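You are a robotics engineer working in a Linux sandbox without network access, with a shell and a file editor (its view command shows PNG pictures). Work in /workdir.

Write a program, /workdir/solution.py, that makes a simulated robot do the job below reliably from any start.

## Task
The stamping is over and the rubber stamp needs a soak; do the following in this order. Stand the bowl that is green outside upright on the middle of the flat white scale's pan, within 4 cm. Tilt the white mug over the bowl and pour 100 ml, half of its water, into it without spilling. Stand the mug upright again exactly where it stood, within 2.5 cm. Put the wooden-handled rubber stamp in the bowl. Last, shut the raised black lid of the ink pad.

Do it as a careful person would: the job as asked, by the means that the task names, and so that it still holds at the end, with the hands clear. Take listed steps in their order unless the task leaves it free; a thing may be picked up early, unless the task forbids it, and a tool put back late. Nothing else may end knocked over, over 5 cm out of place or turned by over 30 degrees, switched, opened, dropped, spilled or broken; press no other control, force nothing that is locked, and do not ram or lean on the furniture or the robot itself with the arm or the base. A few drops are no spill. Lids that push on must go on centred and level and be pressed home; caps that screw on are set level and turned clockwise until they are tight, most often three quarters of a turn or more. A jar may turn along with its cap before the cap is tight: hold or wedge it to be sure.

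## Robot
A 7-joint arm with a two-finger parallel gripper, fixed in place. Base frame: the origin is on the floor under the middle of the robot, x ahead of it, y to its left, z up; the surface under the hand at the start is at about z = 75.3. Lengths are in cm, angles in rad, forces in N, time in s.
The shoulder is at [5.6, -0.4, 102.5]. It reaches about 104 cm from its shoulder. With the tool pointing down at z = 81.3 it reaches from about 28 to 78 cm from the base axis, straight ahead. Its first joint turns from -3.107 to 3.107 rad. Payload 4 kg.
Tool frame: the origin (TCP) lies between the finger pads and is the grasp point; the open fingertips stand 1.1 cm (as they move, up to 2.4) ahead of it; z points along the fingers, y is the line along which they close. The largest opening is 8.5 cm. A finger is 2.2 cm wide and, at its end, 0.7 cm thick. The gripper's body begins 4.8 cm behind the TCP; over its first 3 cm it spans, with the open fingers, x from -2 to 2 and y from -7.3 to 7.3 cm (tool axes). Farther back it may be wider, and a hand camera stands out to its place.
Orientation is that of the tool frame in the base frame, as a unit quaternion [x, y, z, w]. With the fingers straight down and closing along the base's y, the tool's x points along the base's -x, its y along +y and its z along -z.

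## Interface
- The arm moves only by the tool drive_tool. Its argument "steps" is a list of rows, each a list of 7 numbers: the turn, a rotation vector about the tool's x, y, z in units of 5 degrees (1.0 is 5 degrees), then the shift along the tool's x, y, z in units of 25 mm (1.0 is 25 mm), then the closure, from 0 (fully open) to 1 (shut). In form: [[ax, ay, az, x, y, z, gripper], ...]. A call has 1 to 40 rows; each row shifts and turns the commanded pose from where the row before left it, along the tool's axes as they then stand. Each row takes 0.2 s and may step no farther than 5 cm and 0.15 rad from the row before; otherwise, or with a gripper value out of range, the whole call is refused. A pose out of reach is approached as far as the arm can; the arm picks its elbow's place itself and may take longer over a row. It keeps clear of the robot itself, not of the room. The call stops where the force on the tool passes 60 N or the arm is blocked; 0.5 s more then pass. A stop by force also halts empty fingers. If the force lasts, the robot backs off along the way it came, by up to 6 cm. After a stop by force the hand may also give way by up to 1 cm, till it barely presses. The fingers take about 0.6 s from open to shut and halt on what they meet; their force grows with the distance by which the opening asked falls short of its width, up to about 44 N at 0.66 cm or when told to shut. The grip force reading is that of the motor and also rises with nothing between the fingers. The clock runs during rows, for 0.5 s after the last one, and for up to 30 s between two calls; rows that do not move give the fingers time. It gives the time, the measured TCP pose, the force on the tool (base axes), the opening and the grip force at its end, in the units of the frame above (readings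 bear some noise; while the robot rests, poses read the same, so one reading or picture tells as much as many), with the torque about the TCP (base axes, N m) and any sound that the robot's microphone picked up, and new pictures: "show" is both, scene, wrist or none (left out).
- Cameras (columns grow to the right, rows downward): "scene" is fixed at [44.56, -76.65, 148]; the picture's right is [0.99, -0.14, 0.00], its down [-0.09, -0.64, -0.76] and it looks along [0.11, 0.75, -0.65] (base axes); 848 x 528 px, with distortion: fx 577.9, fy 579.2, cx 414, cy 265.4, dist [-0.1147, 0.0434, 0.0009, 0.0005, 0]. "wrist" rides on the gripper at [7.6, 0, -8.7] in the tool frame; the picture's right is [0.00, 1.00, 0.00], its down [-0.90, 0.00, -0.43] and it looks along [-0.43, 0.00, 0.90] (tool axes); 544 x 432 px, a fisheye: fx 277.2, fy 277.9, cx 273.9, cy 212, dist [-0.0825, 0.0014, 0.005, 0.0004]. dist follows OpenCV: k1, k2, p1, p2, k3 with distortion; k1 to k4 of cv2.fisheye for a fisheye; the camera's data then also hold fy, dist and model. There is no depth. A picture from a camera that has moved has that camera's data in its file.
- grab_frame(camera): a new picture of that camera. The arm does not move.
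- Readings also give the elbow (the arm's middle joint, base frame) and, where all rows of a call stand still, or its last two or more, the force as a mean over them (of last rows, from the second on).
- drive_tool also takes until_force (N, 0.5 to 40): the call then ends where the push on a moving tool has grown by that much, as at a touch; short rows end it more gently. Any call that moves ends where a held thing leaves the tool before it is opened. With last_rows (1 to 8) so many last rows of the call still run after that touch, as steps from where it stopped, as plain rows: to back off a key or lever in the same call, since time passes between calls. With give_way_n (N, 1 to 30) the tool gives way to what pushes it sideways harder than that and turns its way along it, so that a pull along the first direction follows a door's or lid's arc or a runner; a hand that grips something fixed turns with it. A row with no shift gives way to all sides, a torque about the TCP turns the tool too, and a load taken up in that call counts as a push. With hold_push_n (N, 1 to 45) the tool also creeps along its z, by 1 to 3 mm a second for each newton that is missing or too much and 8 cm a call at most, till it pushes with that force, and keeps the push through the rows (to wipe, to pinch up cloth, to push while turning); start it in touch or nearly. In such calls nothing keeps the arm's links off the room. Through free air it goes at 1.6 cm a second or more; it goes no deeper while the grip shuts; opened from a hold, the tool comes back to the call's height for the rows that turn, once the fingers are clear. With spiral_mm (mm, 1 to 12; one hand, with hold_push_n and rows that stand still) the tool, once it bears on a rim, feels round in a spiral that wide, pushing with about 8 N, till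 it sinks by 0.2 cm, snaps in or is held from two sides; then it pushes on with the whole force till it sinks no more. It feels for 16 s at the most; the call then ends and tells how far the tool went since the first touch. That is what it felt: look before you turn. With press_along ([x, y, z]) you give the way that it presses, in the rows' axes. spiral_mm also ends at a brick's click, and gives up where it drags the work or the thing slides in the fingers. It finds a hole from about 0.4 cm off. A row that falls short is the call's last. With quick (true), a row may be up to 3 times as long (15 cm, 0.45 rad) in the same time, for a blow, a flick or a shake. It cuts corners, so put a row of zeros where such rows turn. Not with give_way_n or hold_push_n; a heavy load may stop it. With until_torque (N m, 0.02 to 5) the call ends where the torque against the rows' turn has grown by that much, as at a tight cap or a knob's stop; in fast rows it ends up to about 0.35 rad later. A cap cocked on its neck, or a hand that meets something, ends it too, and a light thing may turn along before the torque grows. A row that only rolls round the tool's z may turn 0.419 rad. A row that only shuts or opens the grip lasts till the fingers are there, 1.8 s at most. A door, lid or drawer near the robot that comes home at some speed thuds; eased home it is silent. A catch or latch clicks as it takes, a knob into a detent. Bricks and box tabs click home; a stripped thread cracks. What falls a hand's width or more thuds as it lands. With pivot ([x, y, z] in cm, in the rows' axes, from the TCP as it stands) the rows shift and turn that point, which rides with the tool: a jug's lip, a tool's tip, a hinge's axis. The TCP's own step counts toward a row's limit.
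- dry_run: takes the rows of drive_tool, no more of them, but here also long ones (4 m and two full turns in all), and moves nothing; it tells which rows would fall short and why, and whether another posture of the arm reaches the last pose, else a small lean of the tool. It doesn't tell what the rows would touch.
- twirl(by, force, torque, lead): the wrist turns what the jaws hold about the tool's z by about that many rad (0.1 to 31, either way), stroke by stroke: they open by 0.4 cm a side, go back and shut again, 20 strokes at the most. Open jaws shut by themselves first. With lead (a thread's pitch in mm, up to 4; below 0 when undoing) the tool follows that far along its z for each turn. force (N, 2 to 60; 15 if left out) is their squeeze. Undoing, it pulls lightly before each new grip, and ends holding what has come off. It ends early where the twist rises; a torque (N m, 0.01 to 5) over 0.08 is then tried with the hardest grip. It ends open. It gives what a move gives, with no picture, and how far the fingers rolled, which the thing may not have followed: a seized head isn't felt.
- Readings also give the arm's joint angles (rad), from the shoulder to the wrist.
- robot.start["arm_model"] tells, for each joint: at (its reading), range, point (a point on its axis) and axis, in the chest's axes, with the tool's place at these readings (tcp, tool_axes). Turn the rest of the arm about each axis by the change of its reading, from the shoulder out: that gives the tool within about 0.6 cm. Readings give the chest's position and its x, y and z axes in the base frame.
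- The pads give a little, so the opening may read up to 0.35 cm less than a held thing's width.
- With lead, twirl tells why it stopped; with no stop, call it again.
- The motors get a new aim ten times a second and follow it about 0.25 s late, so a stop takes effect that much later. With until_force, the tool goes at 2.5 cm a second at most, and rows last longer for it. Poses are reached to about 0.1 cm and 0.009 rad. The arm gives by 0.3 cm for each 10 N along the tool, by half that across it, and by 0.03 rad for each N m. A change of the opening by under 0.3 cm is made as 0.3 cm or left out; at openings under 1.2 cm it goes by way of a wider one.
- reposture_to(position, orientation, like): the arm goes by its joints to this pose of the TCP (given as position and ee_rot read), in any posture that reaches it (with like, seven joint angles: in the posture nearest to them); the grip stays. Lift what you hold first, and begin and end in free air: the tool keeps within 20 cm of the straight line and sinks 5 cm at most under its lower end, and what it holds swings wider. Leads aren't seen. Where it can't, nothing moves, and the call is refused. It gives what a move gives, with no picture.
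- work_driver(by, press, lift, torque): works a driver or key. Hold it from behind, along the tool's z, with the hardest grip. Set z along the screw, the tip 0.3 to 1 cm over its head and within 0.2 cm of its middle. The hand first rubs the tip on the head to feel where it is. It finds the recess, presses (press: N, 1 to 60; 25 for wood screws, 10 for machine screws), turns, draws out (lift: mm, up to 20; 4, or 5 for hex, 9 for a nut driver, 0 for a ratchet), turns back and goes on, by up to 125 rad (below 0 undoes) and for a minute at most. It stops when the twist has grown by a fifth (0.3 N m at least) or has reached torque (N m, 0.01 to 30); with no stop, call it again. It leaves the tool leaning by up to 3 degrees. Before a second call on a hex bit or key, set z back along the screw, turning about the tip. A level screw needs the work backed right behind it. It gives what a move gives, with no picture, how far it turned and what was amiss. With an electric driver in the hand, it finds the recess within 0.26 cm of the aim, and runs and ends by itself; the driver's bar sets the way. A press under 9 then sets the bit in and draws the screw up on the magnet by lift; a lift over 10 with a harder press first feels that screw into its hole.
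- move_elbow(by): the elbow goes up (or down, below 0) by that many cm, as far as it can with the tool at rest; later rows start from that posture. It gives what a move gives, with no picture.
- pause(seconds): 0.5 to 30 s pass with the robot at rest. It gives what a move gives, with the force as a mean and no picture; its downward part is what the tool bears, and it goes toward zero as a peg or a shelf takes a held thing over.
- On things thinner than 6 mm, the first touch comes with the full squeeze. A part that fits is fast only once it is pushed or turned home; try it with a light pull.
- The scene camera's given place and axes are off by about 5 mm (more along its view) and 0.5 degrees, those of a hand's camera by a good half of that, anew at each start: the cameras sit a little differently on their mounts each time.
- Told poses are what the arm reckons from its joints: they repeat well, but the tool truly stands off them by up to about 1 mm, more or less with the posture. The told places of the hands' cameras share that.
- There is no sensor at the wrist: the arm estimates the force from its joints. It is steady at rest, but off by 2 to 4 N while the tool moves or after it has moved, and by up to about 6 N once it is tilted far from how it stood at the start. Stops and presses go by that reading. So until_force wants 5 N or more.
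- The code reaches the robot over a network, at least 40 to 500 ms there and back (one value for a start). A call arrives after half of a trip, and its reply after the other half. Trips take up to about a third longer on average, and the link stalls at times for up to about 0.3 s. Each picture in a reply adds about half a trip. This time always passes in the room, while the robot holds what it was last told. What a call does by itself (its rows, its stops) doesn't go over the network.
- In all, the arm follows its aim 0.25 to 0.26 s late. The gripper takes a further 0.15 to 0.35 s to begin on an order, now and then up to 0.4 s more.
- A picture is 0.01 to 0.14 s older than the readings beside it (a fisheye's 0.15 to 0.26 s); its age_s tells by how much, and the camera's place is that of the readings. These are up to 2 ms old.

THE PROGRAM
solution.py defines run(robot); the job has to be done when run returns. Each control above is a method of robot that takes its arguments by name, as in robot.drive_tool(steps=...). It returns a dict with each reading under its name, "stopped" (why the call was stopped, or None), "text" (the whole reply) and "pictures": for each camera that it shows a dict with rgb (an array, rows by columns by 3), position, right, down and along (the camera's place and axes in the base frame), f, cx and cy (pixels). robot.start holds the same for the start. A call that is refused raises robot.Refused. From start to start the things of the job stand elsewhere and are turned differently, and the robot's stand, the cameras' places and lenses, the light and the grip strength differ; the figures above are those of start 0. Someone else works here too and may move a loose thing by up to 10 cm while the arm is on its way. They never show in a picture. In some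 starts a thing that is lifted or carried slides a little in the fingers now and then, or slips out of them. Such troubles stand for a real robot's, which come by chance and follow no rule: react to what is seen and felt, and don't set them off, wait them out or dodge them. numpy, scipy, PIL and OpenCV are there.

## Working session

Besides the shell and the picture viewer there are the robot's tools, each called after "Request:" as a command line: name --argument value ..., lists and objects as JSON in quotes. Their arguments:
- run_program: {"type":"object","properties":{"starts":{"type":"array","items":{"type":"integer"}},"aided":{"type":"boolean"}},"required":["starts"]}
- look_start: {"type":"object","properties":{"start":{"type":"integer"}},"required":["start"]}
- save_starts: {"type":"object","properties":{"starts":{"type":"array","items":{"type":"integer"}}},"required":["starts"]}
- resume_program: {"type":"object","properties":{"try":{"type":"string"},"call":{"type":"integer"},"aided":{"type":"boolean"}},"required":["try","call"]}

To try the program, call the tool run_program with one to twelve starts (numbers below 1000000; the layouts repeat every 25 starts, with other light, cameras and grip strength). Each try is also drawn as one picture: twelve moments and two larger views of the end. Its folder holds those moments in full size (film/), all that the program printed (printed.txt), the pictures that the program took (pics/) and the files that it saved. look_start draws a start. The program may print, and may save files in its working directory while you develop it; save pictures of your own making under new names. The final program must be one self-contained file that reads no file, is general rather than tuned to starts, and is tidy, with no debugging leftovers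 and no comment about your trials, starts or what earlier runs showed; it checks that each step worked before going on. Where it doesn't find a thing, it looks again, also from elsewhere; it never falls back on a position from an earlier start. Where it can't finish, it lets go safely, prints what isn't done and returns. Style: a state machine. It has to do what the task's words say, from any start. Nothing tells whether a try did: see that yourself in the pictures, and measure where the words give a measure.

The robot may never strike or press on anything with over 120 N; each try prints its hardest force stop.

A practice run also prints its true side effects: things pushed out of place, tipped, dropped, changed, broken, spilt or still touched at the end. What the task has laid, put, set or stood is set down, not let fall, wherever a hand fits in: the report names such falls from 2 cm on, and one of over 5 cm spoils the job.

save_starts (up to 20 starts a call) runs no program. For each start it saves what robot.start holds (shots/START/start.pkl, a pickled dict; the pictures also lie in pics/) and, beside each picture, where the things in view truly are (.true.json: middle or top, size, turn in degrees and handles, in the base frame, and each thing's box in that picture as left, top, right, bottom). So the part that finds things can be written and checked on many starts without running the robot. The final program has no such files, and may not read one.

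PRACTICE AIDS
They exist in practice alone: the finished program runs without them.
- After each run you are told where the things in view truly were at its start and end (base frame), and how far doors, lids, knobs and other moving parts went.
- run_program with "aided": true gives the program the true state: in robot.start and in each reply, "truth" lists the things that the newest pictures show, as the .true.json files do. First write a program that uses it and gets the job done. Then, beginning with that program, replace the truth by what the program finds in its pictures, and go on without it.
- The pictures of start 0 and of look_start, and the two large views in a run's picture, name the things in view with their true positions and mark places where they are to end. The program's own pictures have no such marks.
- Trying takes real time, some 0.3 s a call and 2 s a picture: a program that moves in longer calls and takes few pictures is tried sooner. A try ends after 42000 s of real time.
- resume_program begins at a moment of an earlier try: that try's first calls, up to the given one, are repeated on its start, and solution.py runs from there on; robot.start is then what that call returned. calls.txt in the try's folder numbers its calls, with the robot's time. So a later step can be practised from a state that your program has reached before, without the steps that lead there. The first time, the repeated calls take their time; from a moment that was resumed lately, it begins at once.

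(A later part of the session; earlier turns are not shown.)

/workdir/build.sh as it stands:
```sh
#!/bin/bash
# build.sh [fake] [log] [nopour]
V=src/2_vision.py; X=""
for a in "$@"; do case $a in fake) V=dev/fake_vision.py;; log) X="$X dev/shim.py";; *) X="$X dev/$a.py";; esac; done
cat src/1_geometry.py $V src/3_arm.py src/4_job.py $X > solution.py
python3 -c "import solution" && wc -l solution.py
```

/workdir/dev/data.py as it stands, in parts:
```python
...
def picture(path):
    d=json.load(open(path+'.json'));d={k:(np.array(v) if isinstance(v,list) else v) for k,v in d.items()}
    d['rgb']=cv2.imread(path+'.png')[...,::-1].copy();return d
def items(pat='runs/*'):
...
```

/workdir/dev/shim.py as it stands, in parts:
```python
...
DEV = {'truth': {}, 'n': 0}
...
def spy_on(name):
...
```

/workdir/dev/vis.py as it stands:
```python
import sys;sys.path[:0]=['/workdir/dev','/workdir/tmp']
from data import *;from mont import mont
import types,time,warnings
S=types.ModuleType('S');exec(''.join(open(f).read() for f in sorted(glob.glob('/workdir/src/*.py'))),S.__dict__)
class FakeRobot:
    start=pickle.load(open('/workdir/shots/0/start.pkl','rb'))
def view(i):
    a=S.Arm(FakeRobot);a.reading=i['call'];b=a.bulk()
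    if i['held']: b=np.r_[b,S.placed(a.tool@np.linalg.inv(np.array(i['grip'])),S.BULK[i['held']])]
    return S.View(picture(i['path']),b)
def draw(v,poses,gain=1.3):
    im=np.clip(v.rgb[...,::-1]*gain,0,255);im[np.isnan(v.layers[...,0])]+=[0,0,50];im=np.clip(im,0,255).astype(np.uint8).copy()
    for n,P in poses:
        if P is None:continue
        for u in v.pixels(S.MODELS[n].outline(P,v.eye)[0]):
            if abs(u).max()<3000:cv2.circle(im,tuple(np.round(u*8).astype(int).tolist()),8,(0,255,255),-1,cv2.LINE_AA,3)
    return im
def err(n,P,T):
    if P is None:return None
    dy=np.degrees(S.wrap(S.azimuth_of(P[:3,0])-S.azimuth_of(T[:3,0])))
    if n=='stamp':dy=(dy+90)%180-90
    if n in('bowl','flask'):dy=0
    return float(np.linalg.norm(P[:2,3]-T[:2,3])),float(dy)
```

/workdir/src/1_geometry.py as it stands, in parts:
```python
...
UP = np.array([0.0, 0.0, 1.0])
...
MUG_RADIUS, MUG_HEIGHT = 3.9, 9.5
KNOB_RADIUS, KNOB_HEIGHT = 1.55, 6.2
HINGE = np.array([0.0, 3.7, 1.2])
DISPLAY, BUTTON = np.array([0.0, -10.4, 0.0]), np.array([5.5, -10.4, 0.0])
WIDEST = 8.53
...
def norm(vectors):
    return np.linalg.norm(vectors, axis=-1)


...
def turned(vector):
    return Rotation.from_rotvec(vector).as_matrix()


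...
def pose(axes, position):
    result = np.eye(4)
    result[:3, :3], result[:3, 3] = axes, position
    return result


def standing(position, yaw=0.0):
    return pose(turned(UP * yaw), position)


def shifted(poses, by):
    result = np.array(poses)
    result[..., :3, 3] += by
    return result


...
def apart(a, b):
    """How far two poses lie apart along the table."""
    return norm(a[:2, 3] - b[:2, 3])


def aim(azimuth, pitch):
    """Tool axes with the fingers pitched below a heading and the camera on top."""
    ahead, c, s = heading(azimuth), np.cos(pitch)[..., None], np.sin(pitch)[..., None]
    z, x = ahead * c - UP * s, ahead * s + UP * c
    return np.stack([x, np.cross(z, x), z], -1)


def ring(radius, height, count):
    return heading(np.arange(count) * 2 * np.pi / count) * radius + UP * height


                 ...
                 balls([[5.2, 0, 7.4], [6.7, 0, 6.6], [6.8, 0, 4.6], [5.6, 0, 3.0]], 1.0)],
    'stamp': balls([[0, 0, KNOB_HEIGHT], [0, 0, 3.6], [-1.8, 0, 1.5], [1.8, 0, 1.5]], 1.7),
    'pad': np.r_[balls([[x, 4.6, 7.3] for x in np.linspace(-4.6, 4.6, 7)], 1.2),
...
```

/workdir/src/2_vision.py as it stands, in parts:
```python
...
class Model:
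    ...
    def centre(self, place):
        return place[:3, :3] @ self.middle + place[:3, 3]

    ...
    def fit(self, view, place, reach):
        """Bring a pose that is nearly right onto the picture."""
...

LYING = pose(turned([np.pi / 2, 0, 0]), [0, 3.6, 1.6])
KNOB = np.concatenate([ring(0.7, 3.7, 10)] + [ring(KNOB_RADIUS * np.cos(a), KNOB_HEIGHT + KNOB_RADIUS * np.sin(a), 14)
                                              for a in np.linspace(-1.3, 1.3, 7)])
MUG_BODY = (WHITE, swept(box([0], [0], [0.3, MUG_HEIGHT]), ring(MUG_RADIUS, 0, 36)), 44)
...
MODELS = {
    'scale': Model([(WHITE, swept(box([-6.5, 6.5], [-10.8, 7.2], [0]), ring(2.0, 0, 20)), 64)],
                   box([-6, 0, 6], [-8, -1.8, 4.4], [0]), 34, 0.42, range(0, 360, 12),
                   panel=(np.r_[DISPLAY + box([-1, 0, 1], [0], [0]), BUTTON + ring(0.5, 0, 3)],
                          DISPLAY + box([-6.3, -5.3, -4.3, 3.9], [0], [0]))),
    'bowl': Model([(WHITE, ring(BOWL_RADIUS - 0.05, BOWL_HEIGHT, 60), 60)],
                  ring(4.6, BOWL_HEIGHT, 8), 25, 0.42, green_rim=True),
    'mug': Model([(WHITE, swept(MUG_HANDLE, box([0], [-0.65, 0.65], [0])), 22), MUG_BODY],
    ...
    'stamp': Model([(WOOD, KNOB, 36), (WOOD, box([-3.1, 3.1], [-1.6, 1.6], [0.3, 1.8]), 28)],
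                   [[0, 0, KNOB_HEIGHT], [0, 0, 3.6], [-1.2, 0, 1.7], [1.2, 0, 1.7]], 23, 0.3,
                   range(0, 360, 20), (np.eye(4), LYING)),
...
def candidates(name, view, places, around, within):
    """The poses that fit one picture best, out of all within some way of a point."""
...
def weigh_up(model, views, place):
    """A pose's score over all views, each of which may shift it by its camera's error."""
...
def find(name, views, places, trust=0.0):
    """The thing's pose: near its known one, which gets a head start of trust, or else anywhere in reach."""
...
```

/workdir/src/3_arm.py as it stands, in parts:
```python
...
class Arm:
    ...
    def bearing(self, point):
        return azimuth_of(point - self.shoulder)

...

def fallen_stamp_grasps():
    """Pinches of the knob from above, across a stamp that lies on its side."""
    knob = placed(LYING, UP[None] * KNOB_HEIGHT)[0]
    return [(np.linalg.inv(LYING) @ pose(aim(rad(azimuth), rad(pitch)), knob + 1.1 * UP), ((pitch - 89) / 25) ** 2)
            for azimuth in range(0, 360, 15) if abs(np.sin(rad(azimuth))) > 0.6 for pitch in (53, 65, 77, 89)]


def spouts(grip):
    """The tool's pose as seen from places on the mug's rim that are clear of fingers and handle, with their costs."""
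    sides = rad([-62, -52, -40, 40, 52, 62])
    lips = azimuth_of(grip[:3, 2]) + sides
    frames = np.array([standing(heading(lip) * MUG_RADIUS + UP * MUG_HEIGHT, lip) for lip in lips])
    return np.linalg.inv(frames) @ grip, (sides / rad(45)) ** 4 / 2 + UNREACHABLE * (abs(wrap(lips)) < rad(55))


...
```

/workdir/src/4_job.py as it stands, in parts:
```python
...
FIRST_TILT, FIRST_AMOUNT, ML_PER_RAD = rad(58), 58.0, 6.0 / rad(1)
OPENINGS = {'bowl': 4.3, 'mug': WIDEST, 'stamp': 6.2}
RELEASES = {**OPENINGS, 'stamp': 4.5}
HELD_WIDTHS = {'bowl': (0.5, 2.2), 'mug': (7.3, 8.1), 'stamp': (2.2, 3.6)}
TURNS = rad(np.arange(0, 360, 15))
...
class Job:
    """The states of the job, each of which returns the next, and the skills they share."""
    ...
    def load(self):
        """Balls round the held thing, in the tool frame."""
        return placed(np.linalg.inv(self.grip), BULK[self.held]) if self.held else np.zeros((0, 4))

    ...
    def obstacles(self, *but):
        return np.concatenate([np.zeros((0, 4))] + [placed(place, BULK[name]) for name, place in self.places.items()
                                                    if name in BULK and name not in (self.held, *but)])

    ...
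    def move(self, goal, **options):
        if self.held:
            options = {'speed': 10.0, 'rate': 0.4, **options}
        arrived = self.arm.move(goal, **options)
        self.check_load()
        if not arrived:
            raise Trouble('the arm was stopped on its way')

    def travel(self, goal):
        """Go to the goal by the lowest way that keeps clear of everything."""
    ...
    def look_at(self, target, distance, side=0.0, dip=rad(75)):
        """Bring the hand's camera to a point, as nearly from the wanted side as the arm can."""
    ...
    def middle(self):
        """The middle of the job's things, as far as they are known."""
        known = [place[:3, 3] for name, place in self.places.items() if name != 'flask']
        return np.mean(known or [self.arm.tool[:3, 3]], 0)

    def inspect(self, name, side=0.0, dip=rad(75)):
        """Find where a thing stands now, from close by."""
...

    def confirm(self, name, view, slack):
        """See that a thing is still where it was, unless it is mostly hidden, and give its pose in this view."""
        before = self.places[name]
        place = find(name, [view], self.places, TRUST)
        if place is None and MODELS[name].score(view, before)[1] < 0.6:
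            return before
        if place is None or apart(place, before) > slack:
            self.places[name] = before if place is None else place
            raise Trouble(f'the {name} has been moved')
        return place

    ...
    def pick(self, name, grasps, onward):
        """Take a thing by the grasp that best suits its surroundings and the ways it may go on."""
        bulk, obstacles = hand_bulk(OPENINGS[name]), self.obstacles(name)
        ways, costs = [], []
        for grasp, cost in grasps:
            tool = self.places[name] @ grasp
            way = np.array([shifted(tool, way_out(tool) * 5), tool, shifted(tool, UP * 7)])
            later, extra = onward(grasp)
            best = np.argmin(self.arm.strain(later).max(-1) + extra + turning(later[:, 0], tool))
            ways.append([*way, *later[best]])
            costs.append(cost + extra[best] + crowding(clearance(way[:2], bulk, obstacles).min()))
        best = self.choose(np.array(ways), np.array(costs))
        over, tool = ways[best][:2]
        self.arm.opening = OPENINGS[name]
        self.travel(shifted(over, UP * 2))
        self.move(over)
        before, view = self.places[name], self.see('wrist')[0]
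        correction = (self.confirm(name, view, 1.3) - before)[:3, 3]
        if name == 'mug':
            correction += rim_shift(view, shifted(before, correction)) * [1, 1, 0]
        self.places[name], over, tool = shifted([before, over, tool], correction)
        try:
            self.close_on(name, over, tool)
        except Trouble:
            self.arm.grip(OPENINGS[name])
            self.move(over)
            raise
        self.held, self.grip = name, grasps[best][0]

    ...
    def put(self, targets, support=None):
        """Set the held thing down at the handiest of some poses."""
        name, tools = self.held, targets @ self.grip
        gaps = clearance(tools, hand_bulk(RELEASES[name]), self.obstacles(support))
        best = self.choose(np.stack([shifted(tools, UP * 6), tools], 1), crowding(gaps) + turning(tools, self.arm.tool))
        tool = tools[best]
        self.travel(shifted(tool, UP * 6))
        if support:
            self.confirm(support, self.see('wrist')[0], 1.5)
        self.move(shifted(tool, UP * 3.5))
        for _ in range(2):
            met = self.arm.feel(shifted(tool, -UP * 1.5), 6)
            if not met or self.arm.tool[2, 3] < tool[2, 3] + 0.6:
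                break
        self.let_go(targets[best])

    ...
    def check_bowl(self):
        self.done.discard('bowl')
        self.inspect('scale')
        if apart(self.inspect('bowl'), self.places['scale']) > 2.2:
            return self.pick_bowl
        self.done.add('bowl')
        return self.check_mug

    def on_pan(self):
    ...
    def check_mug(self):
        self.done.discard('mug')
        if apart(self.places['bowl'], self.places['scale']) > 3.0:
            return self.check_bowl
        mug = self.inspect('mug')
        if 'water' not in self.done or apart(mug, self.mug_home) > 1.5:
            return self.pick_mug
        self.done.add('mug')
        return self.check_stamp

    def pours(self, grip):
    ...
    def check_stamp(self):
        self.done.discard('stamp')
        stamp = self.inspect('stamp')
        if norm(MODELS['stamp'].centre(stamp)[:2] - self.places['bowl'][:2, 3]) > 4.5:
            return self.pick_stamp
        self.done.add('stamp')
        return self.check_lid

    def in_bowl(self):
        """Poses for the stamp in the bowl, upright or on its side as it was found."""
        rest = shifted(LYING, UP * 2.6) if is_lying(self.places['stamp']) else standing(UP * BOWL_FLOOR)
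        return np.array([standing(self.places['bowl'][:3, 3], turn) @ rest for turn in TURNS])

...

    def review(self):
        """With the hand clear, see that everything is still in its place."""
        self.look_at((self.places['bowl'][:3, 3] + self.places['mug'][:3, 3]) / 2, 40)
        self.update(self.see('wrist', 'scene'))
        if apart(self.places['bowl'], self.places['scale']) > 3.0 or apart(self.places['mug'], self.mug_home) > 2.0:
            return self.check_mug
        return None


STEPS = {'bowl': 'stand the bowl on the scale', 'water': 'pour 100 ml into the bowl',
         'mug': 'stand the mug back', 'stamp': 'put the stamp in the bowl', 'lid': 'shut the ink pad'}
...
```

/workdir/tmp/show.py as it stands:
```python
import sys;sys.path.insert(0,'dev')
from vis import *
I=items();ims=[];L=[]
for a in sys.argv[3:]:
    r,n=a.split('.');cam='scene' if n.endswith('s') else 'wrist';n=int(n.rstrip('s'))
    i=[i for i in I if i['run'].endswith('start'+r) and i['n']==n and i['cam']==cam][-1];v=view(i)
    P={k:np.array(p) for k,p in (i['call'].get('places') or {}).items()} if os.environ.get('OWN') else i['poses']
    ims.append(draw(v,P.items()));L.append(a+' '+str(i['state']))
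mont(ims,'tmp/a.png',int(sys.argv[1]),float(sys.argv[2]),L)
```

```bash
cd /workdir && cp -r src tmp/src_021 && python3 - <<'E'
import re
def sub(f,a,b):
    s=open(f).read(); assert s.count(a)==1,(f,a,s.count(a)); open(f,'w').write(s.replace(a,b))
G,V,A,J=['src/%s.py'%n for n in('1_geometry','2_vision','3_arm','4_job')]
sub(G,"KNOB_RADIUS, KNOB_HEIGHT = 1.55, 6.2\n","KNOB_RADIUS, KNOB_HEIGHT, NECK_HEIGHT = 1.55, 6.2, 3.6\n")
sub(G,"[0, 0, KNOB_HEIGHT], [0, 0, 3.6], [-1.8","[0, 0, KNOB_HEIGHT], [0, 0, NECK_HEIGHT], [-1.8")
sub(V,"LYING = pose(turned([np.pi / 2, 0, 0]), [0, 3.6, 1.6])","LYING = pose(turned([np.pi / 2, 0, 0]), [0, NECK_HEIGHT, 1.6])")
sub(V,"""KNOB = np.concatenate([ring(0.7, 3.7, 10)] + [ring(KNOB_RADIUS * np.cos(a), KNOB_HEIGHT + KNOB_RADIUS * np.sin(a), 14)
                                              for a in np.linspace(-1.3, 1.3, 7)])""",
"""KNOB = np.concatenate([ring(0.7, NECK_HEIGHT, 10)]
                      + [ring(KNOB_RADIUS * np.cos(a), KNOB_HEIGHT + KNOB_RADIUS * np.sin(a), 14)
                         for a in np.linspace(-1.3, 1.3, 7)])""")
sub(V,"[[0, 0, KNOB_HEIGHT], [0, 0, 3.6], [-1.2","[[0, 0, KNOB_HEIGHT], [0, 0, NECK_HEIGHT], [-1.2")
s=open(A).read()
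old=s[s.index('def fallen_stamp_grasps'):s.index('def spouts')]
sub(A,old,'''def fallen_stamp_grasps():
    """Pinches of the neck of a stamp that lies on its side: held there, it cannot swing down."""
    grasps = []
    for azimuth, pitch in [(90, 56), (90, 64), (90, 72), (90, 80), (90, 89), (270, 72), (270, 80), (270, 89)]:
        axes = aim(rad(azimuth), rad(pitch))
        tool = pose(axes, UP * LYING[2, 3] + axes[:, 2] * 1.1 / axes[2, 2])
        grasps.append((np.linalg.inv(LYING) @ tool, ((pitch - 89) / 25) ** 2))
    return grasps


''')
sub(J,"""OPENINGS = {'bowl': 4.3, 'mug': WIDEST, 'stamp': 6.2}
RELEASES = {**OPENINGS, 'stamp': 4.5}
""","OPENINGS = {'bowl': 4.3, 'mug': WIDEST, 'stamp': 5.2}\n")
sub(J,"'stamp': (2.2, 3.6)}","'stamp': (0.9, 3.6)}")
s=open(J).read().replace('RELEASES[','OPENINGS[');open(J,'w').write(s)
sub(J,"rest = shifted(LYING, UP * 2.6) if","rest = shifted(LYING, [0, -0.8, 1.9]) if")
sub(J,'''    def confirm(self, name, view, slack):''','''    def stands(self, name, home, slack):
        """Look whether a thing is in its place, and note its step as done or not."""
        self.done.discard(name)
        if norm(MODELS[name].centre(self.inspect(name))[:2] - home[:2, 3]) <= slack:
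            self.done.add(name)
        return name in self.done

    def confirm(self, name, view, slack):''')
sub(J,'''        self.done.discard('bowl')
        self.inspect('scale')
        if apart(self.inspect('bowl'), self.places['scale']) > 2.2:
            return self.pick_bowl
        self.done.add('bowl')
        return self.check_mug
''','''        return self.check_mug if self.stands('bowl', self.inspect('scale'), 2.2) else self.pick_bowl
''')
sub(J,'''        self.done.discard('mug')
        if apart(self.places['bowl'], self.places['scale']) > 3.0:
            return self.check_bowl
        mug = self.inspect('mug')
        if 'water' not in self.done or apart(mug, self.mug_home) > 1.5:
            return self.pick_mug
        self.done.add('mug')
        return self.check_stamp
''','''        if apart(self.places['bowl'], self.places['scale']) > 3.0:
            return self.check_bowl
        if 'water' in self.done:
            return self.check_stamp if self.stands('mug', self.mug_home, 1.5) else self.pick_mug
        self.inspect('mug')
        return self.pick_mug
''')
sub(J,'''        self.done.discard('stamp')
        stamp = self.inspect('stamp')
        if norm(MODELS['stamp'].centre(stamp)[:2] - self.places['bowl'][:2, 3]) > 4.5:
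            return self.pick_stamp
        self.done.add('stamp')
        return self.check_lid
''','''        if not self.stands('bowl', self.places['scale'], 3.0):
            return self.check_bowl
        return self.check_lid if self.stands('stamp', self.places['bowl'], 4.5) else self.pick_stamp
''')
s=open(J).read()
old=s[s.index('    def review(self)'):s.index('STEPS = {')]
sub(J,old,'''    def review(self):
        """See that bowl and mug are still in their places, and take the hand away."""
        if not (self.stands('bowl', self.places['scale'], 3.0) and self.stands('mug', self.mug_home, 2.0)):
            return self.check_bowl
        self.look_at(self.middle(), 45)
        return None


''')
E
./build.sh log lying
cat > tmp/ev8.py <<'E'
import sys;sys.path.insert(0,'dev')
from vis import *
I=[i for i in items('runs/02[01]*') if i['state']=='check_stamp' and i['cam']=='wrist' and i['poses']['bowl'] is not None and i['poses']['stamp'] is not None and S.apart(i['poses']['bowl'],i['poses']['stamp'])<4]
for i in I:
    v=view(i);P={k:np.array(p) for k,p in i['call']['places'].items()}
    p=S.find('bowl',[v],P)
    print(i['run'],i['n'],None if p is None else (round(S.weigh_up(S.MODELS['bowl'],[v],p),2),round(err('bowl',p,i['poses']['bowl'])[0],2)))
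E
OMP_NUM_THREADS=1 python3 tmp/ev8.py
```

```text
1270 solution.py
020_start326 49 (np.float64(0.58), 0.07)
020_start332 49 (np.float64(0.83), 0.16)
020_start337 48 (np.float64(0.61), 0.61)
021_start350 149 (np.float64(0.69), 0.21)
021_start351 135 (np.float64(0.67), 0.21)
021_start353 135 (np.float64(0.67), 0.07)
021_start355 149 (np.float64(0.65), 0.3)
021_start357 145 (np.float64(0.42), 0.25)
021_start358 135 (np.float64(0.68), 0.08)
021_start359 135 (np.float64(0.69), 0.21)
021_start362 156 None
021_start366 138 (np.float64(0.69), 0.65)
021_start371 158 (np.float64(0.65), 0.65)
021_start374 135 (np.float64(0.67), 0.11)
```

```bash
cd /workdir && OMP_NUM_THREADS=1 python3 tmp/show.py 2 1.1 357.145 362.156 && grep -h "find@.* bowl 1" runs/021_start357/log.txt runs/021_start362/log.txt
```

```text
    find@24 bowl 1 best 0.52 old 0.52 d 1.0 [81.25, 5.15, 75.0, 0.0, 0.0]
    find@28 bowl 1 best 0.56 old 0.52 d 1.0 [82.05, 4.6, 75.0, 0.0, 0.0]
    find@32 bowl 1 best 0.56 old 0.46 d 0.4 [81.7, 4.85, 75.0, 0.0, 0.0]
    find@49 bowl 1 best 0.40 old 0.40 d -1.0 None
    find@57 bowl 1 best 0.49 old 0.49 d 0.7 [87.35, -24.8, 76.8, 0.0, 0.0]
    find@79 bowl 1 best 0.56 old 0.55 d 1.1 [88.45, -24.6, 76.8, 0.0, 0.0]
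    find@95 bowl 1 best 0.55 old 0.53 d 1.1 [88.4, -24.6, 76.8, 0.0, 0.0]
    find@138 bowl 1 best 0.45 old 0.45 d 0.2 [87.55, -24.85, 76.8, 0.0, 0.0]
    find@24 bowl 1 best 0.65 old 0.56 d 1.1 [89.9, 7.95, 75.0, 0.0, 0.0]
    find@28 bowl 1 best 0.70 old 0.70 d 0.3 [90.15, 7.85, 75.0, 0.0, 0.0]
    find@32 bowl 1 best 0.65 old 0.62 d 0.2 [90.35, 7.8, 75.0, 0.0, 0.0]
    find@49 bowl 1 best 0.54 old 0.53 d 0.7 [60.85, 1.8, 76.8, 0.0, 0.0]
    find@71 bowl 1 best 0.51 old 0.47 d 0.7 [61.2, 2.4, 76.8, 0.0, 0.0]
    find@89 bowl 1 best 0.47 old 0.47 d 0.4 [60.65, 2.2, 76.8, 0.0, 0.0]
    find@149 bowl 1 best 0.55 old 0.55 d 0.3 [61.1, 2.0, 76.8, 0.0, 0.0]
```

View /workdir/tmp/a.png

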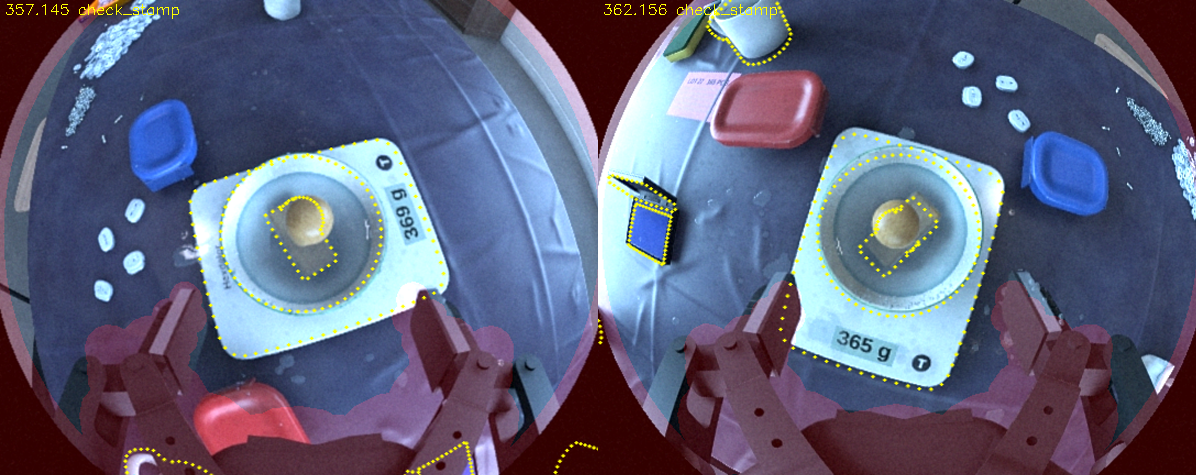

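```bash
cd /workdir && cat > tmp/ev9.py <<'E'
import sys,pickle;sys.path.insert(0,'dev')
from vis import *
I=[i for i in items('runs/0[12]*') if i['cam']=='wrist' and i['poses']['bowl'] is not None and i['poses']['scale'] is not None and i['call'].get('places')]
on=[];off=[]
for i in I:
    b,s=i['poses']['bowl'],i['poses']['scale']
    if i['held']: continue
    eye=np.array(picture(i['path'])['position']); d=np.linalg.norm(eye-s[:3,3])
    if d>42: continue
    pic=picture(i['path'])
    if np.dot(pic['along'],(s[:3,3]-eye)/d)<0.9: continue
    if S.apart(b,s)<2.5 and abs(b[2,3]-76.8)<0.4: on.append(i)
    elif S.apart(b,s)>14: off.append(i)
pickle.dump((on,off),open('tmp/bowlset.pkl','wb'));print(len(on),len(off))
E
OMP_NUM_THREADS=1 python3 tmp/ev9.py
cat > tmp/ev10.py <<'E'
import sys,pickle;sys.path.insert(0,'dev')
from vis import *
on,off=pickle.load(open('tmp/bowlset.pkl','rb'))
M=S.MODELS['bowl'];R=[]
for i in on:
    v=view(i);b=i['poses']['bowl'];p=M.fit(v,b,1.8);R.append((round(float(S.weigh_up(M,[v],p)),2),round(S.apart(p,b),2),i['run'][-3:],i['n'],i['state'],round(float(np.linalg.norm(v.eye-M.centre(b))))))
R.sort();print(*R[:14],sep='\n');print('pct',np.percentile([r[0] for r in R],[10,25,50,90]),'err',np.percentile([r[1] for r in R],[50,90,100]))
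F=[]
for i in off[::2]:
    v=view(i);s=i['poses']['scale'];P={'scale':s,'bowl':S.standing(s[:3,3])}
    c=S.candidates('bowl',v,P,s[:3,3],7)+[M.fit(v,P['bowl'],1.8)]
    F.append(round(max(float(S.weigh_up(M,[v],p)) for p in c),2))
print('absent',sorted(F)[-10:])
E
OMP_NUM_THREADS=1 python3 tmp/ev10.py
```

```text
94 37
(0.39, np.float64(0.47), '357', 48, 'check_bowl', 25)
(0.41, np.float64(0.25), '357', 145, 'check_stamp', 23)
(0.43, np.float64(0.07), '304', 136, 'check_stamp', 23)
(0.44, np.float64(0.05), '319', 36, 'check_bowl', 25)
(0.45, np.float64(0.07), '319', 122, 'check_stamp', 23)
(0.45, np.float64(0.34), '357', 56, 'check_bowl', 25)
(0.46, np.float64(0.15), '304', 49, 'check_bowl', 25)
(0.46, np.float64(0.45), '362', 156, 'check_stamp', 22)
(0.47, np.float64(0.07), '323', 156, 'check_stamp', 23)
(0.48, np.float64(0.51), '362', 48, 'check_bowl', 25)
(0.49, np.float64(0.11), '323', 122, 'check_stamp', 23)
(0.5, np.float64(0.36), '355', 167, 'review', 34)
(0.5, np.float64(0.55), '362', 174, 'review', 35)
(0.51, np.float64(0.21), '304', 45, 'check_bowl', 29)
pct [0.483 0.605 0.66  0.69 ] err [0.25  0.617 0.81 ]
absent [0.26, 0.26, 0.26, 0.26, 0.26, 0.27, 0.27, 0.27, 0.28, 0.28]
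```

```bash
cd /workdir && sed -i 's/ring(4.6, BOWL_HEIGHT, 8), 25, 0.42, green_rim=True/ring(4.6, BOWL_HEIGHT, 8), 25, 0.36, green_rim=True/' src/2_vision.py && cat > dev/lying.py <<'E'
def check_mug(self):
    self.mug_home = self.inspect('mug'); self.done |= {'water', 'mug'}
    return self.check_stamp
_pick = Job.pick_stamp
def pick_stamp(self):
    if DEV.get('knocked'): return _pick(self)
    DEV['knocked'] = True; P = self.places['stamp']; d = P[:3, 1]
    others = self.obstacles('stamp')
    room = lambda d: (norm(others[:, :2] - P[:2, 3] - 6 * d[:2]) - others[:, 3]).min()
    if room(d) < room(-d) or norm(P[:2, 3] + 8 * d[:2] - self.places['scale'][:2, 3]) < 16: d = -d
    T = pose(aim(self.arm.bearing(P[:3, 3]), rad(70)), P[:3, 3] + UP * 7.8 - 3.5 * d); self.arm.opening = 0.0
    self.travel(shifted(T, UP * 5)); self.move(T); self.move(shifted(T, 8 * d), speed=6.0); self.move(shifted(T, 8 * d + UP * 8))
    return self.check_stamp
for _f in (check_mug, pick_stamp): setattr(Job, _f.__name__, _f); spy_on(_f.__name__)
E
./build.sh log lying
```

```text
1273 solution.py
```

Request:
run_program --starts '[326,332,337,369,363,359]' --aided true

```text
start 326: the program ran to its end; ended at 205 s after 122 calls; force stops 0; side effects: none; picture: runs/022_start326/film.png
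truly, at the start (base frame, cm): weighing bowl middle [72.0, 5.0, 77.5], turned 180.0 degrees; table scale pan top [78.0, -24.7, 76.8], turned 0.0 degrees; mug middle [56.2, 2.0, 79.7], turned 180.0 degrees; rubber stamp middle [55.7, -53.9, 78.9], turned 22.0 degrees; ink pad lid middle [45.4, -27.9, 79.6], turned to 100.0 degrees (shut 0.0, open 180.0); ink pad middle [45.7, -33.2, 75.8], turned 4.0 degrees; flask cup middle [28.0, -57.0, 94.2], turned 180.0 degrees; lid middle [61.0, -16.0, 78.6], turned -172.0 degrees; batch card middle [45.5, -13.5, 75.1], turned -2.0 degrees; vacuum flask middle [28.0, -57.0, 85.4], turned 180.0 degrees; sponge middle [33.0, -2.0, 76.6]; table scale middle [78.0, -26.5, 75.9], turned 0.0 degrees
truly, at the end (base frame, cm): weighing bowl middle [78.5, -24.6, 79.3], turned 149.0 degrees; table scale pan top [78.0, -24.7, 76.8], turned 0.0 degrees; mug middle [56.2, 2.0, 79.7], turned 180.0 degrees; rubber stamp middle [79.5, -25.0, 80.2], turned 63.0 degrees; ink pad lid middle [45.8, -33.1, 77.2], turned to -0.0 degrees (shut 0.0, open 180.0); lid middle [61.0, -16.0, 78.6], turned -172.0 degrees; batch card middle [45.5, -13.5, 75.1], turned -2.0 degrees; ink pad middle [45.8, -33.2, 75.8], turned 4.0 degrees; table scale middle [78.0, -26.5, 75.9], turned 0.0 degrees; sponge middle [33.0, -2.0, 76.6]; fitted cord lock slider middle [80.7, -7.7, 75.3], slid to -0.0 (shut 0.0, open 0.3); fitted cord lock slider middle [78.7, -2.2, 75.3], slid to -0.0 (shut 0.0, open 0.3); finished cord lock middle [81.5, -7.5, 75.3], turned -80.0 degrees; finished cord lock middle [79.5, -2.5, 75.3], turned -115.0 degrees; marker pen middle [37.8, 8.0, 75.9], turned 105.0 degrees
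truly, parts that move: ink pad lid turns from 0 (shut) to 180 (open) degrees: 100 at the start, -0 to 100 on the way, -0 at the end; table scale tare button slides from 0 (shut) to 2 (open) mm: -0 at the start, -0 to -0 on the way, -0 at the end; fitted cord lock slider slides from 0 (shut) to 3 (open) mm: -0 at the start, -0 to -0 on the way, -0 at the end
Done; the scale showed 0 ml.

start 332: the program ran to its end; ended at 308 s after 186 calls; force stops 0; side effects: none; picture: runs/022_start332/film.png
truly, at the start (base frame, cm): weighing bowl middle [82.0, 5.0, 77.5], turned 180.0 degrees; table scale pan top [88.0, -24.7, 76.8], turned 0.0 degrees; mug middle [66.2, -4.8, 79.7], turned 5.0 degrees; rubber stamp middle [53.3, -42.9, 78.9], turned 20.0 degrees; ink pad lid middle [55.4, -27.9, 79.6], turned to 100.0 degrees (shut 0.0, open 180.0); ink pad middle [55.7, -33.2, 75.8], turned 4.0 degrees; flask cup middle [38.0, -57.0, 94.2], turned 180.0 degrees; batch card middle [55.5, -13.5, 75.1], turned -2.0 degrees; sponge middle [43.0, -2.0, 76.6]; vacuum flask middle [38.0, -57.0, 85.4], turned 180.0 degrees; lid middle [71.0, -16.0, 78.6], turned -172.0 degrees; sample box middle [71.0, -16.0, 76.9], turned -172.0 degrees; marker cap middle [42.8, 6.5, 75.9], turned 105.0 degrees
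truly, at the end (base frame, cm): weighing bowl middle [88.2, -25.1, 79.3], turned -178.0 degrees; table scale pan top [88.0, -24.7, 76.8], turned 0.0 degrees; mug middle [66.2, -4.8, 79.7], turned 5.0 degrees; rubber stamp middle [55.1, -47.9, 76.6], turned 20.0 degrees; ink pad lid middle [55.4, -27.9, 79.6], turned to 100.0 degrees (shut 0.0, open 180.0); flask cup middle [38.0, -57.0, 94.2], turned 180.0 degrees; ink pad middle [55.7, -33.2, 75.8], turned 4.0 degrees; vacuum flask middle [38.0, -57.0, 85.4], turned 180.0 degrees; batch card middle [55.5, -13.5, 75.1], turned -2.0 degrees; lid middle [71.0, -16.0, 78.6], turned -172.0 degrees; sample box middle [71.0, -16.0, 76.9], turned -172.0 degrees; table scale middle [88.0, -26.5, 75.9], turned 0.0 degrees
truly, parts that move: ink pad lid turns from 0 (shut) to 180 (open) degrees: 100 at the start, 100 to 100 on the way, 100 at the end; fitted cord lock slider slides from 0 (shut) to 3 (open) mm: -0 at the start, -0 to -0 on the way, -0 at the end; table scale tare button slides from 0 (shut) to 2 (open) mm: -0 at the start, -0 to -0 on the way, -0 at the end
pick_stamp: no way is within reach
pick_stamp: no way is within reach
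pick_stamp: no way is within reach
pick_stamp: no way is within reach
pick_stamp: no way is within reach
pick_stamp: no way is within reach
pick_stamp: no way is within reach
pick_stamp: no way is within reach
pick_stamp: no way is within reach
pick_stamp: no way is within reach
pick_stamp: no way is within reach
pick_stamp: no way is within reach
Not done: put the stamp in the bowl; shut the ink pad

start 337: the program ran to its end; ended at 190 s after 122 calls; force stops 0; side effects: none; picture: runs/022_start337/film.png
truly, at the start (base frame, cm): weighing bowl middle [90.0, 8.0, 77.5], turned 90.0 degrees; table scale pan top [60.3, 2.0, 76.8], turned -90.0 degrees; mug middle [81.3, 29.4, 79.7], turned 94.0 degrees; rubber stamp middle [42.1, 0.3, 78.9], turned -178.0 degrees; ink pad lid middle [57.1, 34.6, 79.6], turned to 100.0 degrees (shut 0.0, open 180.0); table scale tare button middle [49.9, -3.5, 76.9], slid to -0.0 (shut 0.0, open 0.2); table scale middle [58.5, 2.0, 75.9], turned -90.0 degrees; lid middle [69.0, 19.0, 78.6], turned 98.0 degrees; sample box middle [69.0, 19.0, 76.9], turned 98.0 degrees; lid middle [71.5, -13.0, 78.1], turned 95.0 degrees; spring tub middle [71.5, -13.0, 76.6], turned 95.0 degrees; fitted cord lock slider middle [77.4, -0.7, 75.3], slid to -0.0 (shut 0.0, open 0.3); finished cord lock middle [77.5, -1.5, 75.3], turned -170.0 degrees; ink pad middle [51.8, 34.3, 75.8], turned -86.0 degrees; finished cord lock middle [76.5, -7.0, 75.3], turned 50.0 degrees
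truly, at the end (base frame, cm): weighing bowl middle [60.6, 1.8, 79.3], turned 80.0 degrees; table scale pan top [60.3, 2.0, 76.8], turned -90.0 degrees; mug middle [81.3, 29.4, 79.7], turned 94.0 degrees; rubber stamp middle [61.1, 2.7, 80.1], turned 148.0 degrees; ink pad lid middle [51.9, 34.3, 77.2], turned to -0.0 degrees (shut 0.0, open 180.0); table scale middle [58.5, 2.0, 75.9], turned -90.0 degrees; table scale tare button middle [49.9, -3.5, 76.9], slid to -0.0 (shut 0.0, open 0.2); lid middle [69.0, 19.0, 78.6], turned 98.0 degrees; sample box middle [69.0, 19.0, 76.9], turned 98.0 degrees; ink pad middle [51.9, 34.3, 75.8], turned -86.0 degrees; lid middle [71.5, -13.0, 78.1], turned 95.0 degrees; fitted cord lock slider middle [77.4, -0.7, 75.3], slid to -0.0 (shut 0.0, open 0.3); finished cord lock middle [77.5, -1.5, 75.3], turned -170.0 degrees; spring tub middle [71.5, -13.0, 76.6], turned 95.0 degrees; finished cord lock middle [76.5, -7.0, 75.3], turned 50.0 degrees
truly, parts that move: ink pad lid turns from 0 (shut) to 180 (open) degrees: 100 at the start, -0 to 100 on the way, -0 at the end; table scale tare button slides from 0 (shut) to 2 (open) mm: -0 at the start, -0 to -0 on the way, -0 at the end; fitted cord lock slider slides from 0 (shut) to 3 (open) mm: -0 at the start, -0 to -0 on the way, -0 at the end
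Done; the scale showed 0 ml.

start 369: the program ran to its end; ended at 232 s after 195 calls; force stops 0; side effects: none; picture: runs/022_start369/film.png
truly, at the start (base frame, cm): weighing bowl middle [82.0, 5.0, 77.5], turned 180.0 degrees; table scale pan top [88.0, -24.7, 76.8], turned 0.0 degrees; mug middle [66.0, -3.7, 79.7], turned -7.0 degrees; rubber stamp middle [72.8, -36.1, 78.9], turned 9.0 degrees; ink pad lid middle [55.4, -27.9, 79.6], turned to 100.0 degrees (shut 0.0, open 180.0); marker cap middle [42.8, 6.5, 75.9], turned 105.0 degrees; marker pen middle [47.8, 8.0, 75.9], turned 105.0 degrees; sponge middle [43.0, -2.0, 76.6]
truly, at the end (base frame, cm): weighing bowl middle [88.3, -25.2, 79.3], turned -178.0 degrees; table scale pan top [88.0, -24.7, 76.8], turned 0.0 degrees; mug middle [66.0, -3.7, 79.7], turned -7.0 degrees; rubber stamp middle [73.6, -41.4, 76.6], turned 9.0 degrees; ink pad lid middle [55.4, -27.9, 79.6], turned to 100.0 degrees (shut 0.0, open 180.0); ink pad middle [55.7, -33.2, 75.8], turned 4.0 degrees; lid middle [71.0, -16.0, 78.6], turned -172.0 degrees; table scale middle [88.0, -26.5, 75.9], turned 0.0 degrees; sample box middle [71.0, -16.0, 76.9], turned -172.0 degrees; table scale tare button middle [93.5, -35.1, 76.9], slid to -0.0 (shut 0.0, open 0.2); batch card middle [55.5, -13.5, 75.1], turned -2.0 degrees; flask cup middle [38.0, -57.0, 94.2], turned 180.0 degrees; vacuum flask middle [38.0, -57.0, 85.4], turned 180.0 degrees; fitted cord lock slider middle [90.7, -7.7, 75.3], slid to -0.0 (shut 0.0, open 0.3); finished cord lock middle [91.5, -7.5, 75.3], turned -80.0 degrees; lid middle [103.0, -13.5, 78.1], turned -175.0 degrees
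truly, parts that move: ink pad lid turns from 0 (shut) to 180 (open) degrees: 100 at the start, 100 to 100 on the way, 100 at the end; table scale tare button slides from 0 (shut) to 2 (open) mm: -0 at the start, -0 to -0 on the way, -0 at the end; fitted cord lock slider slides from 0 (shut) to 3 (open) mm: -0 at the start, -0 to -0 on the way, -0 at the end
pick_bowl: the bowl has been moved
pick_stamp: no way is within reach
pick_stamp: no way is within reach
pick_stamp: no way is within reach
pick_stamp: no way is within reach
pick_stamp: no way is within reach
pick_stamp: no way is within reach
pick_stamp: no way is within reach
pick_stamp: no way is within reach
pick_stamp: no way is within reach
pick_stamp: no way is within reach
pick_stamp: no way is within reach
Not done: put the stamp in the bowl; shut the ink pad

start 363: the program ran to its end; ended at 189 s after 124 calls; force stops 0; side effects: none; picture: runs/022_start363/film.png
truly, at the start (base frame, cm): weighing bowl middle [90.0, 8.0, 77.5], turned 90.0 degrees; table scale pan top [60.3, 2.0, 76.8], turned -90.0 degrees; mug middle [87.0, 23.8, 79.7], turned 90.0 degrees; rubber stamp middle [33.0, 7.2, 78.9], turned 19.0 degrees; ink pad lid middle [57.1, 34.6, 79.6], turned to 100.0 degrees (shut 0.0, open 180.0); flask cup middle [28.0, 52.0, 94.2], turned 90.0 degrees; ink pad middle [51.8, 34.3, 75.8], turned -86.0 degrees; vacuum flask middle [28.0, 52.0, 85.4], turned 90.0 degrees; lid middle [69.0, 19.0, 78.6], turned 98.0 degrees; sample box middle [69.0, 19.0, 76.9], turned 98.0 degrees
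truly, at the end (base frame, cm): weighing bowl middle [60.6, 2.4, 79.3], turned 102.0 degrees; table scale pan top [60.3, 2.0, 76.8], turned -90.0 degrees; mug middle [87.0, 23.8, 79.7], turned 90.0 degrees; rubber stamp middle [60.5, 2.4, 81.8], turned 31.0 degrees; ink pad lid middle [51.9, 34.3, 77.2], turned to -0.0 degrees (shut 0.0, open 180.0); table scale middle [58.5, 2.0, 75.9], turned -90.0 degrees; table scale tare button middle [49.9, -3.5, 76.9], slid to -0.0 (shut 0.0, open 0.2); lid middle [69.0, 19.0, 78.6], turned 98.0 degrees; ink pad middle [51.9, 34.3, 75.8], turned -86.0 degrees; lid middle [71.5, -13.0, 78.1], turned 95.0 degrees; fitted cord lock slider middle [77.4, -0.7, 75.3], slid to -0.0 (shut 0.0, open 0.3); finished cord lock middle [77.5, -1.5, 75.3], turned -170.0 degrees; finished cord lock middle [76.5, -7.0, 75.3], turned 50.0 degrees; fitted cord lock slider middle [77.1, -7.5, 75.3], slid to -0.0 (shut 0.0, open 0.3)
truly, parts that move: ink pad lid turns from 0 (shut) to 180 (open) degrees: 100 at the start, -0 to 100 on the way, -0 at the end; table scale tare button slides from 0 (shut) to 2 (open) mm: -0 at the start, -0 to -0 on the way, -0 at the end; fitted cord lock slider slides from 0 (shut) to 3 (open) mm: -0 at the start, -0 to -0 on the way, -0 at the end
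pick_stamp: the arm fell short of its aim
Done; the scale showed 0 ml.

start 359: the program ran to its end; ended at 228 s after 185 calls; force stops 0; side effects: none; picture: runs/022_start359/film.png
truly, at the start (base frame, cm): weighing bowl middle [82.0, 5.0, 77.5], turned 180.0 degrees; table scale pan top [88.0, -24.7, 76.8], turned 0.0 degrees; mug middle [66.2, 2.0, 79.7], turned 180.0 degrees; rubber stamp middle [71.8, -39.3, 78.9], turned 72.0 degrees; ink pad lid middle [55.4, -27.9, 79.6], turned to 100.0 degrees (shut 0.0, open 180.0); marker pen middle [47.8, 8.0, 75.9], turned 105.0 degrees; marker cap middle [42.8, 6.5, 75.9], turned 105.0 degrees; sponge middle [43.0, -2.0, 76.6]; batch card middle [55.5, -13.5, 75.1], turned -2.0 degrees
truly, at the end (base frame, cm): weighing bowl middle [88.3, -24.9, 79.3], turned -178.0 degrees; table scale pan top [88.0, -24.7, 76.8], turned 0.0 degrees; mug middle [66.2, 2.0, 79.7], turned 180.0 degrees; rubber stamp middle [76.8, -41.0, 76.6], turned 72.0 degrees; ink pad lid middle [55.4, -27.9, 79.6], turned to 100.0 degrees (shut 0.0, open 180.0); ink pad middle [55.7, -33.2, 75.8], turned 4.0 degrees; table scale middle [88.0, -26.5, 75.9], turned 0.0 degrees; table scale tare button middle [93.5, -35.1, 76.9], slid to -0.0 (shut 0.0, open 0.2); lid middle [71.0, -16.0, 78.6], turned -172.0 degrees; sample box middle [71.0, -16.0, 76.9], turned -172.0 degrees; batch card middle [55.5, -13.5, 75.1], turned -2.0 degrees; flask cup middle [38.0, -57.0, 94.2], turned 180.0 degrees; fitted cord lock slider middle [90.7, -7.7, 75.3], slid to -0.0 (shut 0.0, open 0.3); vacuum flask middle [38.0, -57.0, 85.4], turned 180.0 degrees; finished cord lock middle [91.5, -7.5, 75.3], turned -80.0 degrees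; lid middle [103.0, -13.5, 78.1], turned -175.0 degrees
truly, parts that move: ink pad lid turns from 0 (shut) to 180 (open) degrees: 100 at the start, 100 to 100 on the way, 100 at the end; table scale tare button slides from 0 (shut) to 2 (open) mm: -0 at the start, -0 to -0 on the way, -0 at the end; fitted cord lock slider slides from 0 (shut) to 3 (open) mm: -0 at the start, -0 to -0 on the way, -0 at the end
pick_stamp: no way is within reach
pick_stamp: no way is within reach
pick_stamp: no way is within reach
pick_stamp: no way is within reach
pick_stamp: no way is within reach
pick_stamp: no way is within reach
pick_stamp: no way is within reach
pick_stamp: no way is within reach
pick_stamp: no way is within reach
pick_stamp: no way is within reach
pick_stamp: no way is within reach
pick_stamp: no way is within reach
Not done: put the stamp in the bowl; shut the ink pad
```

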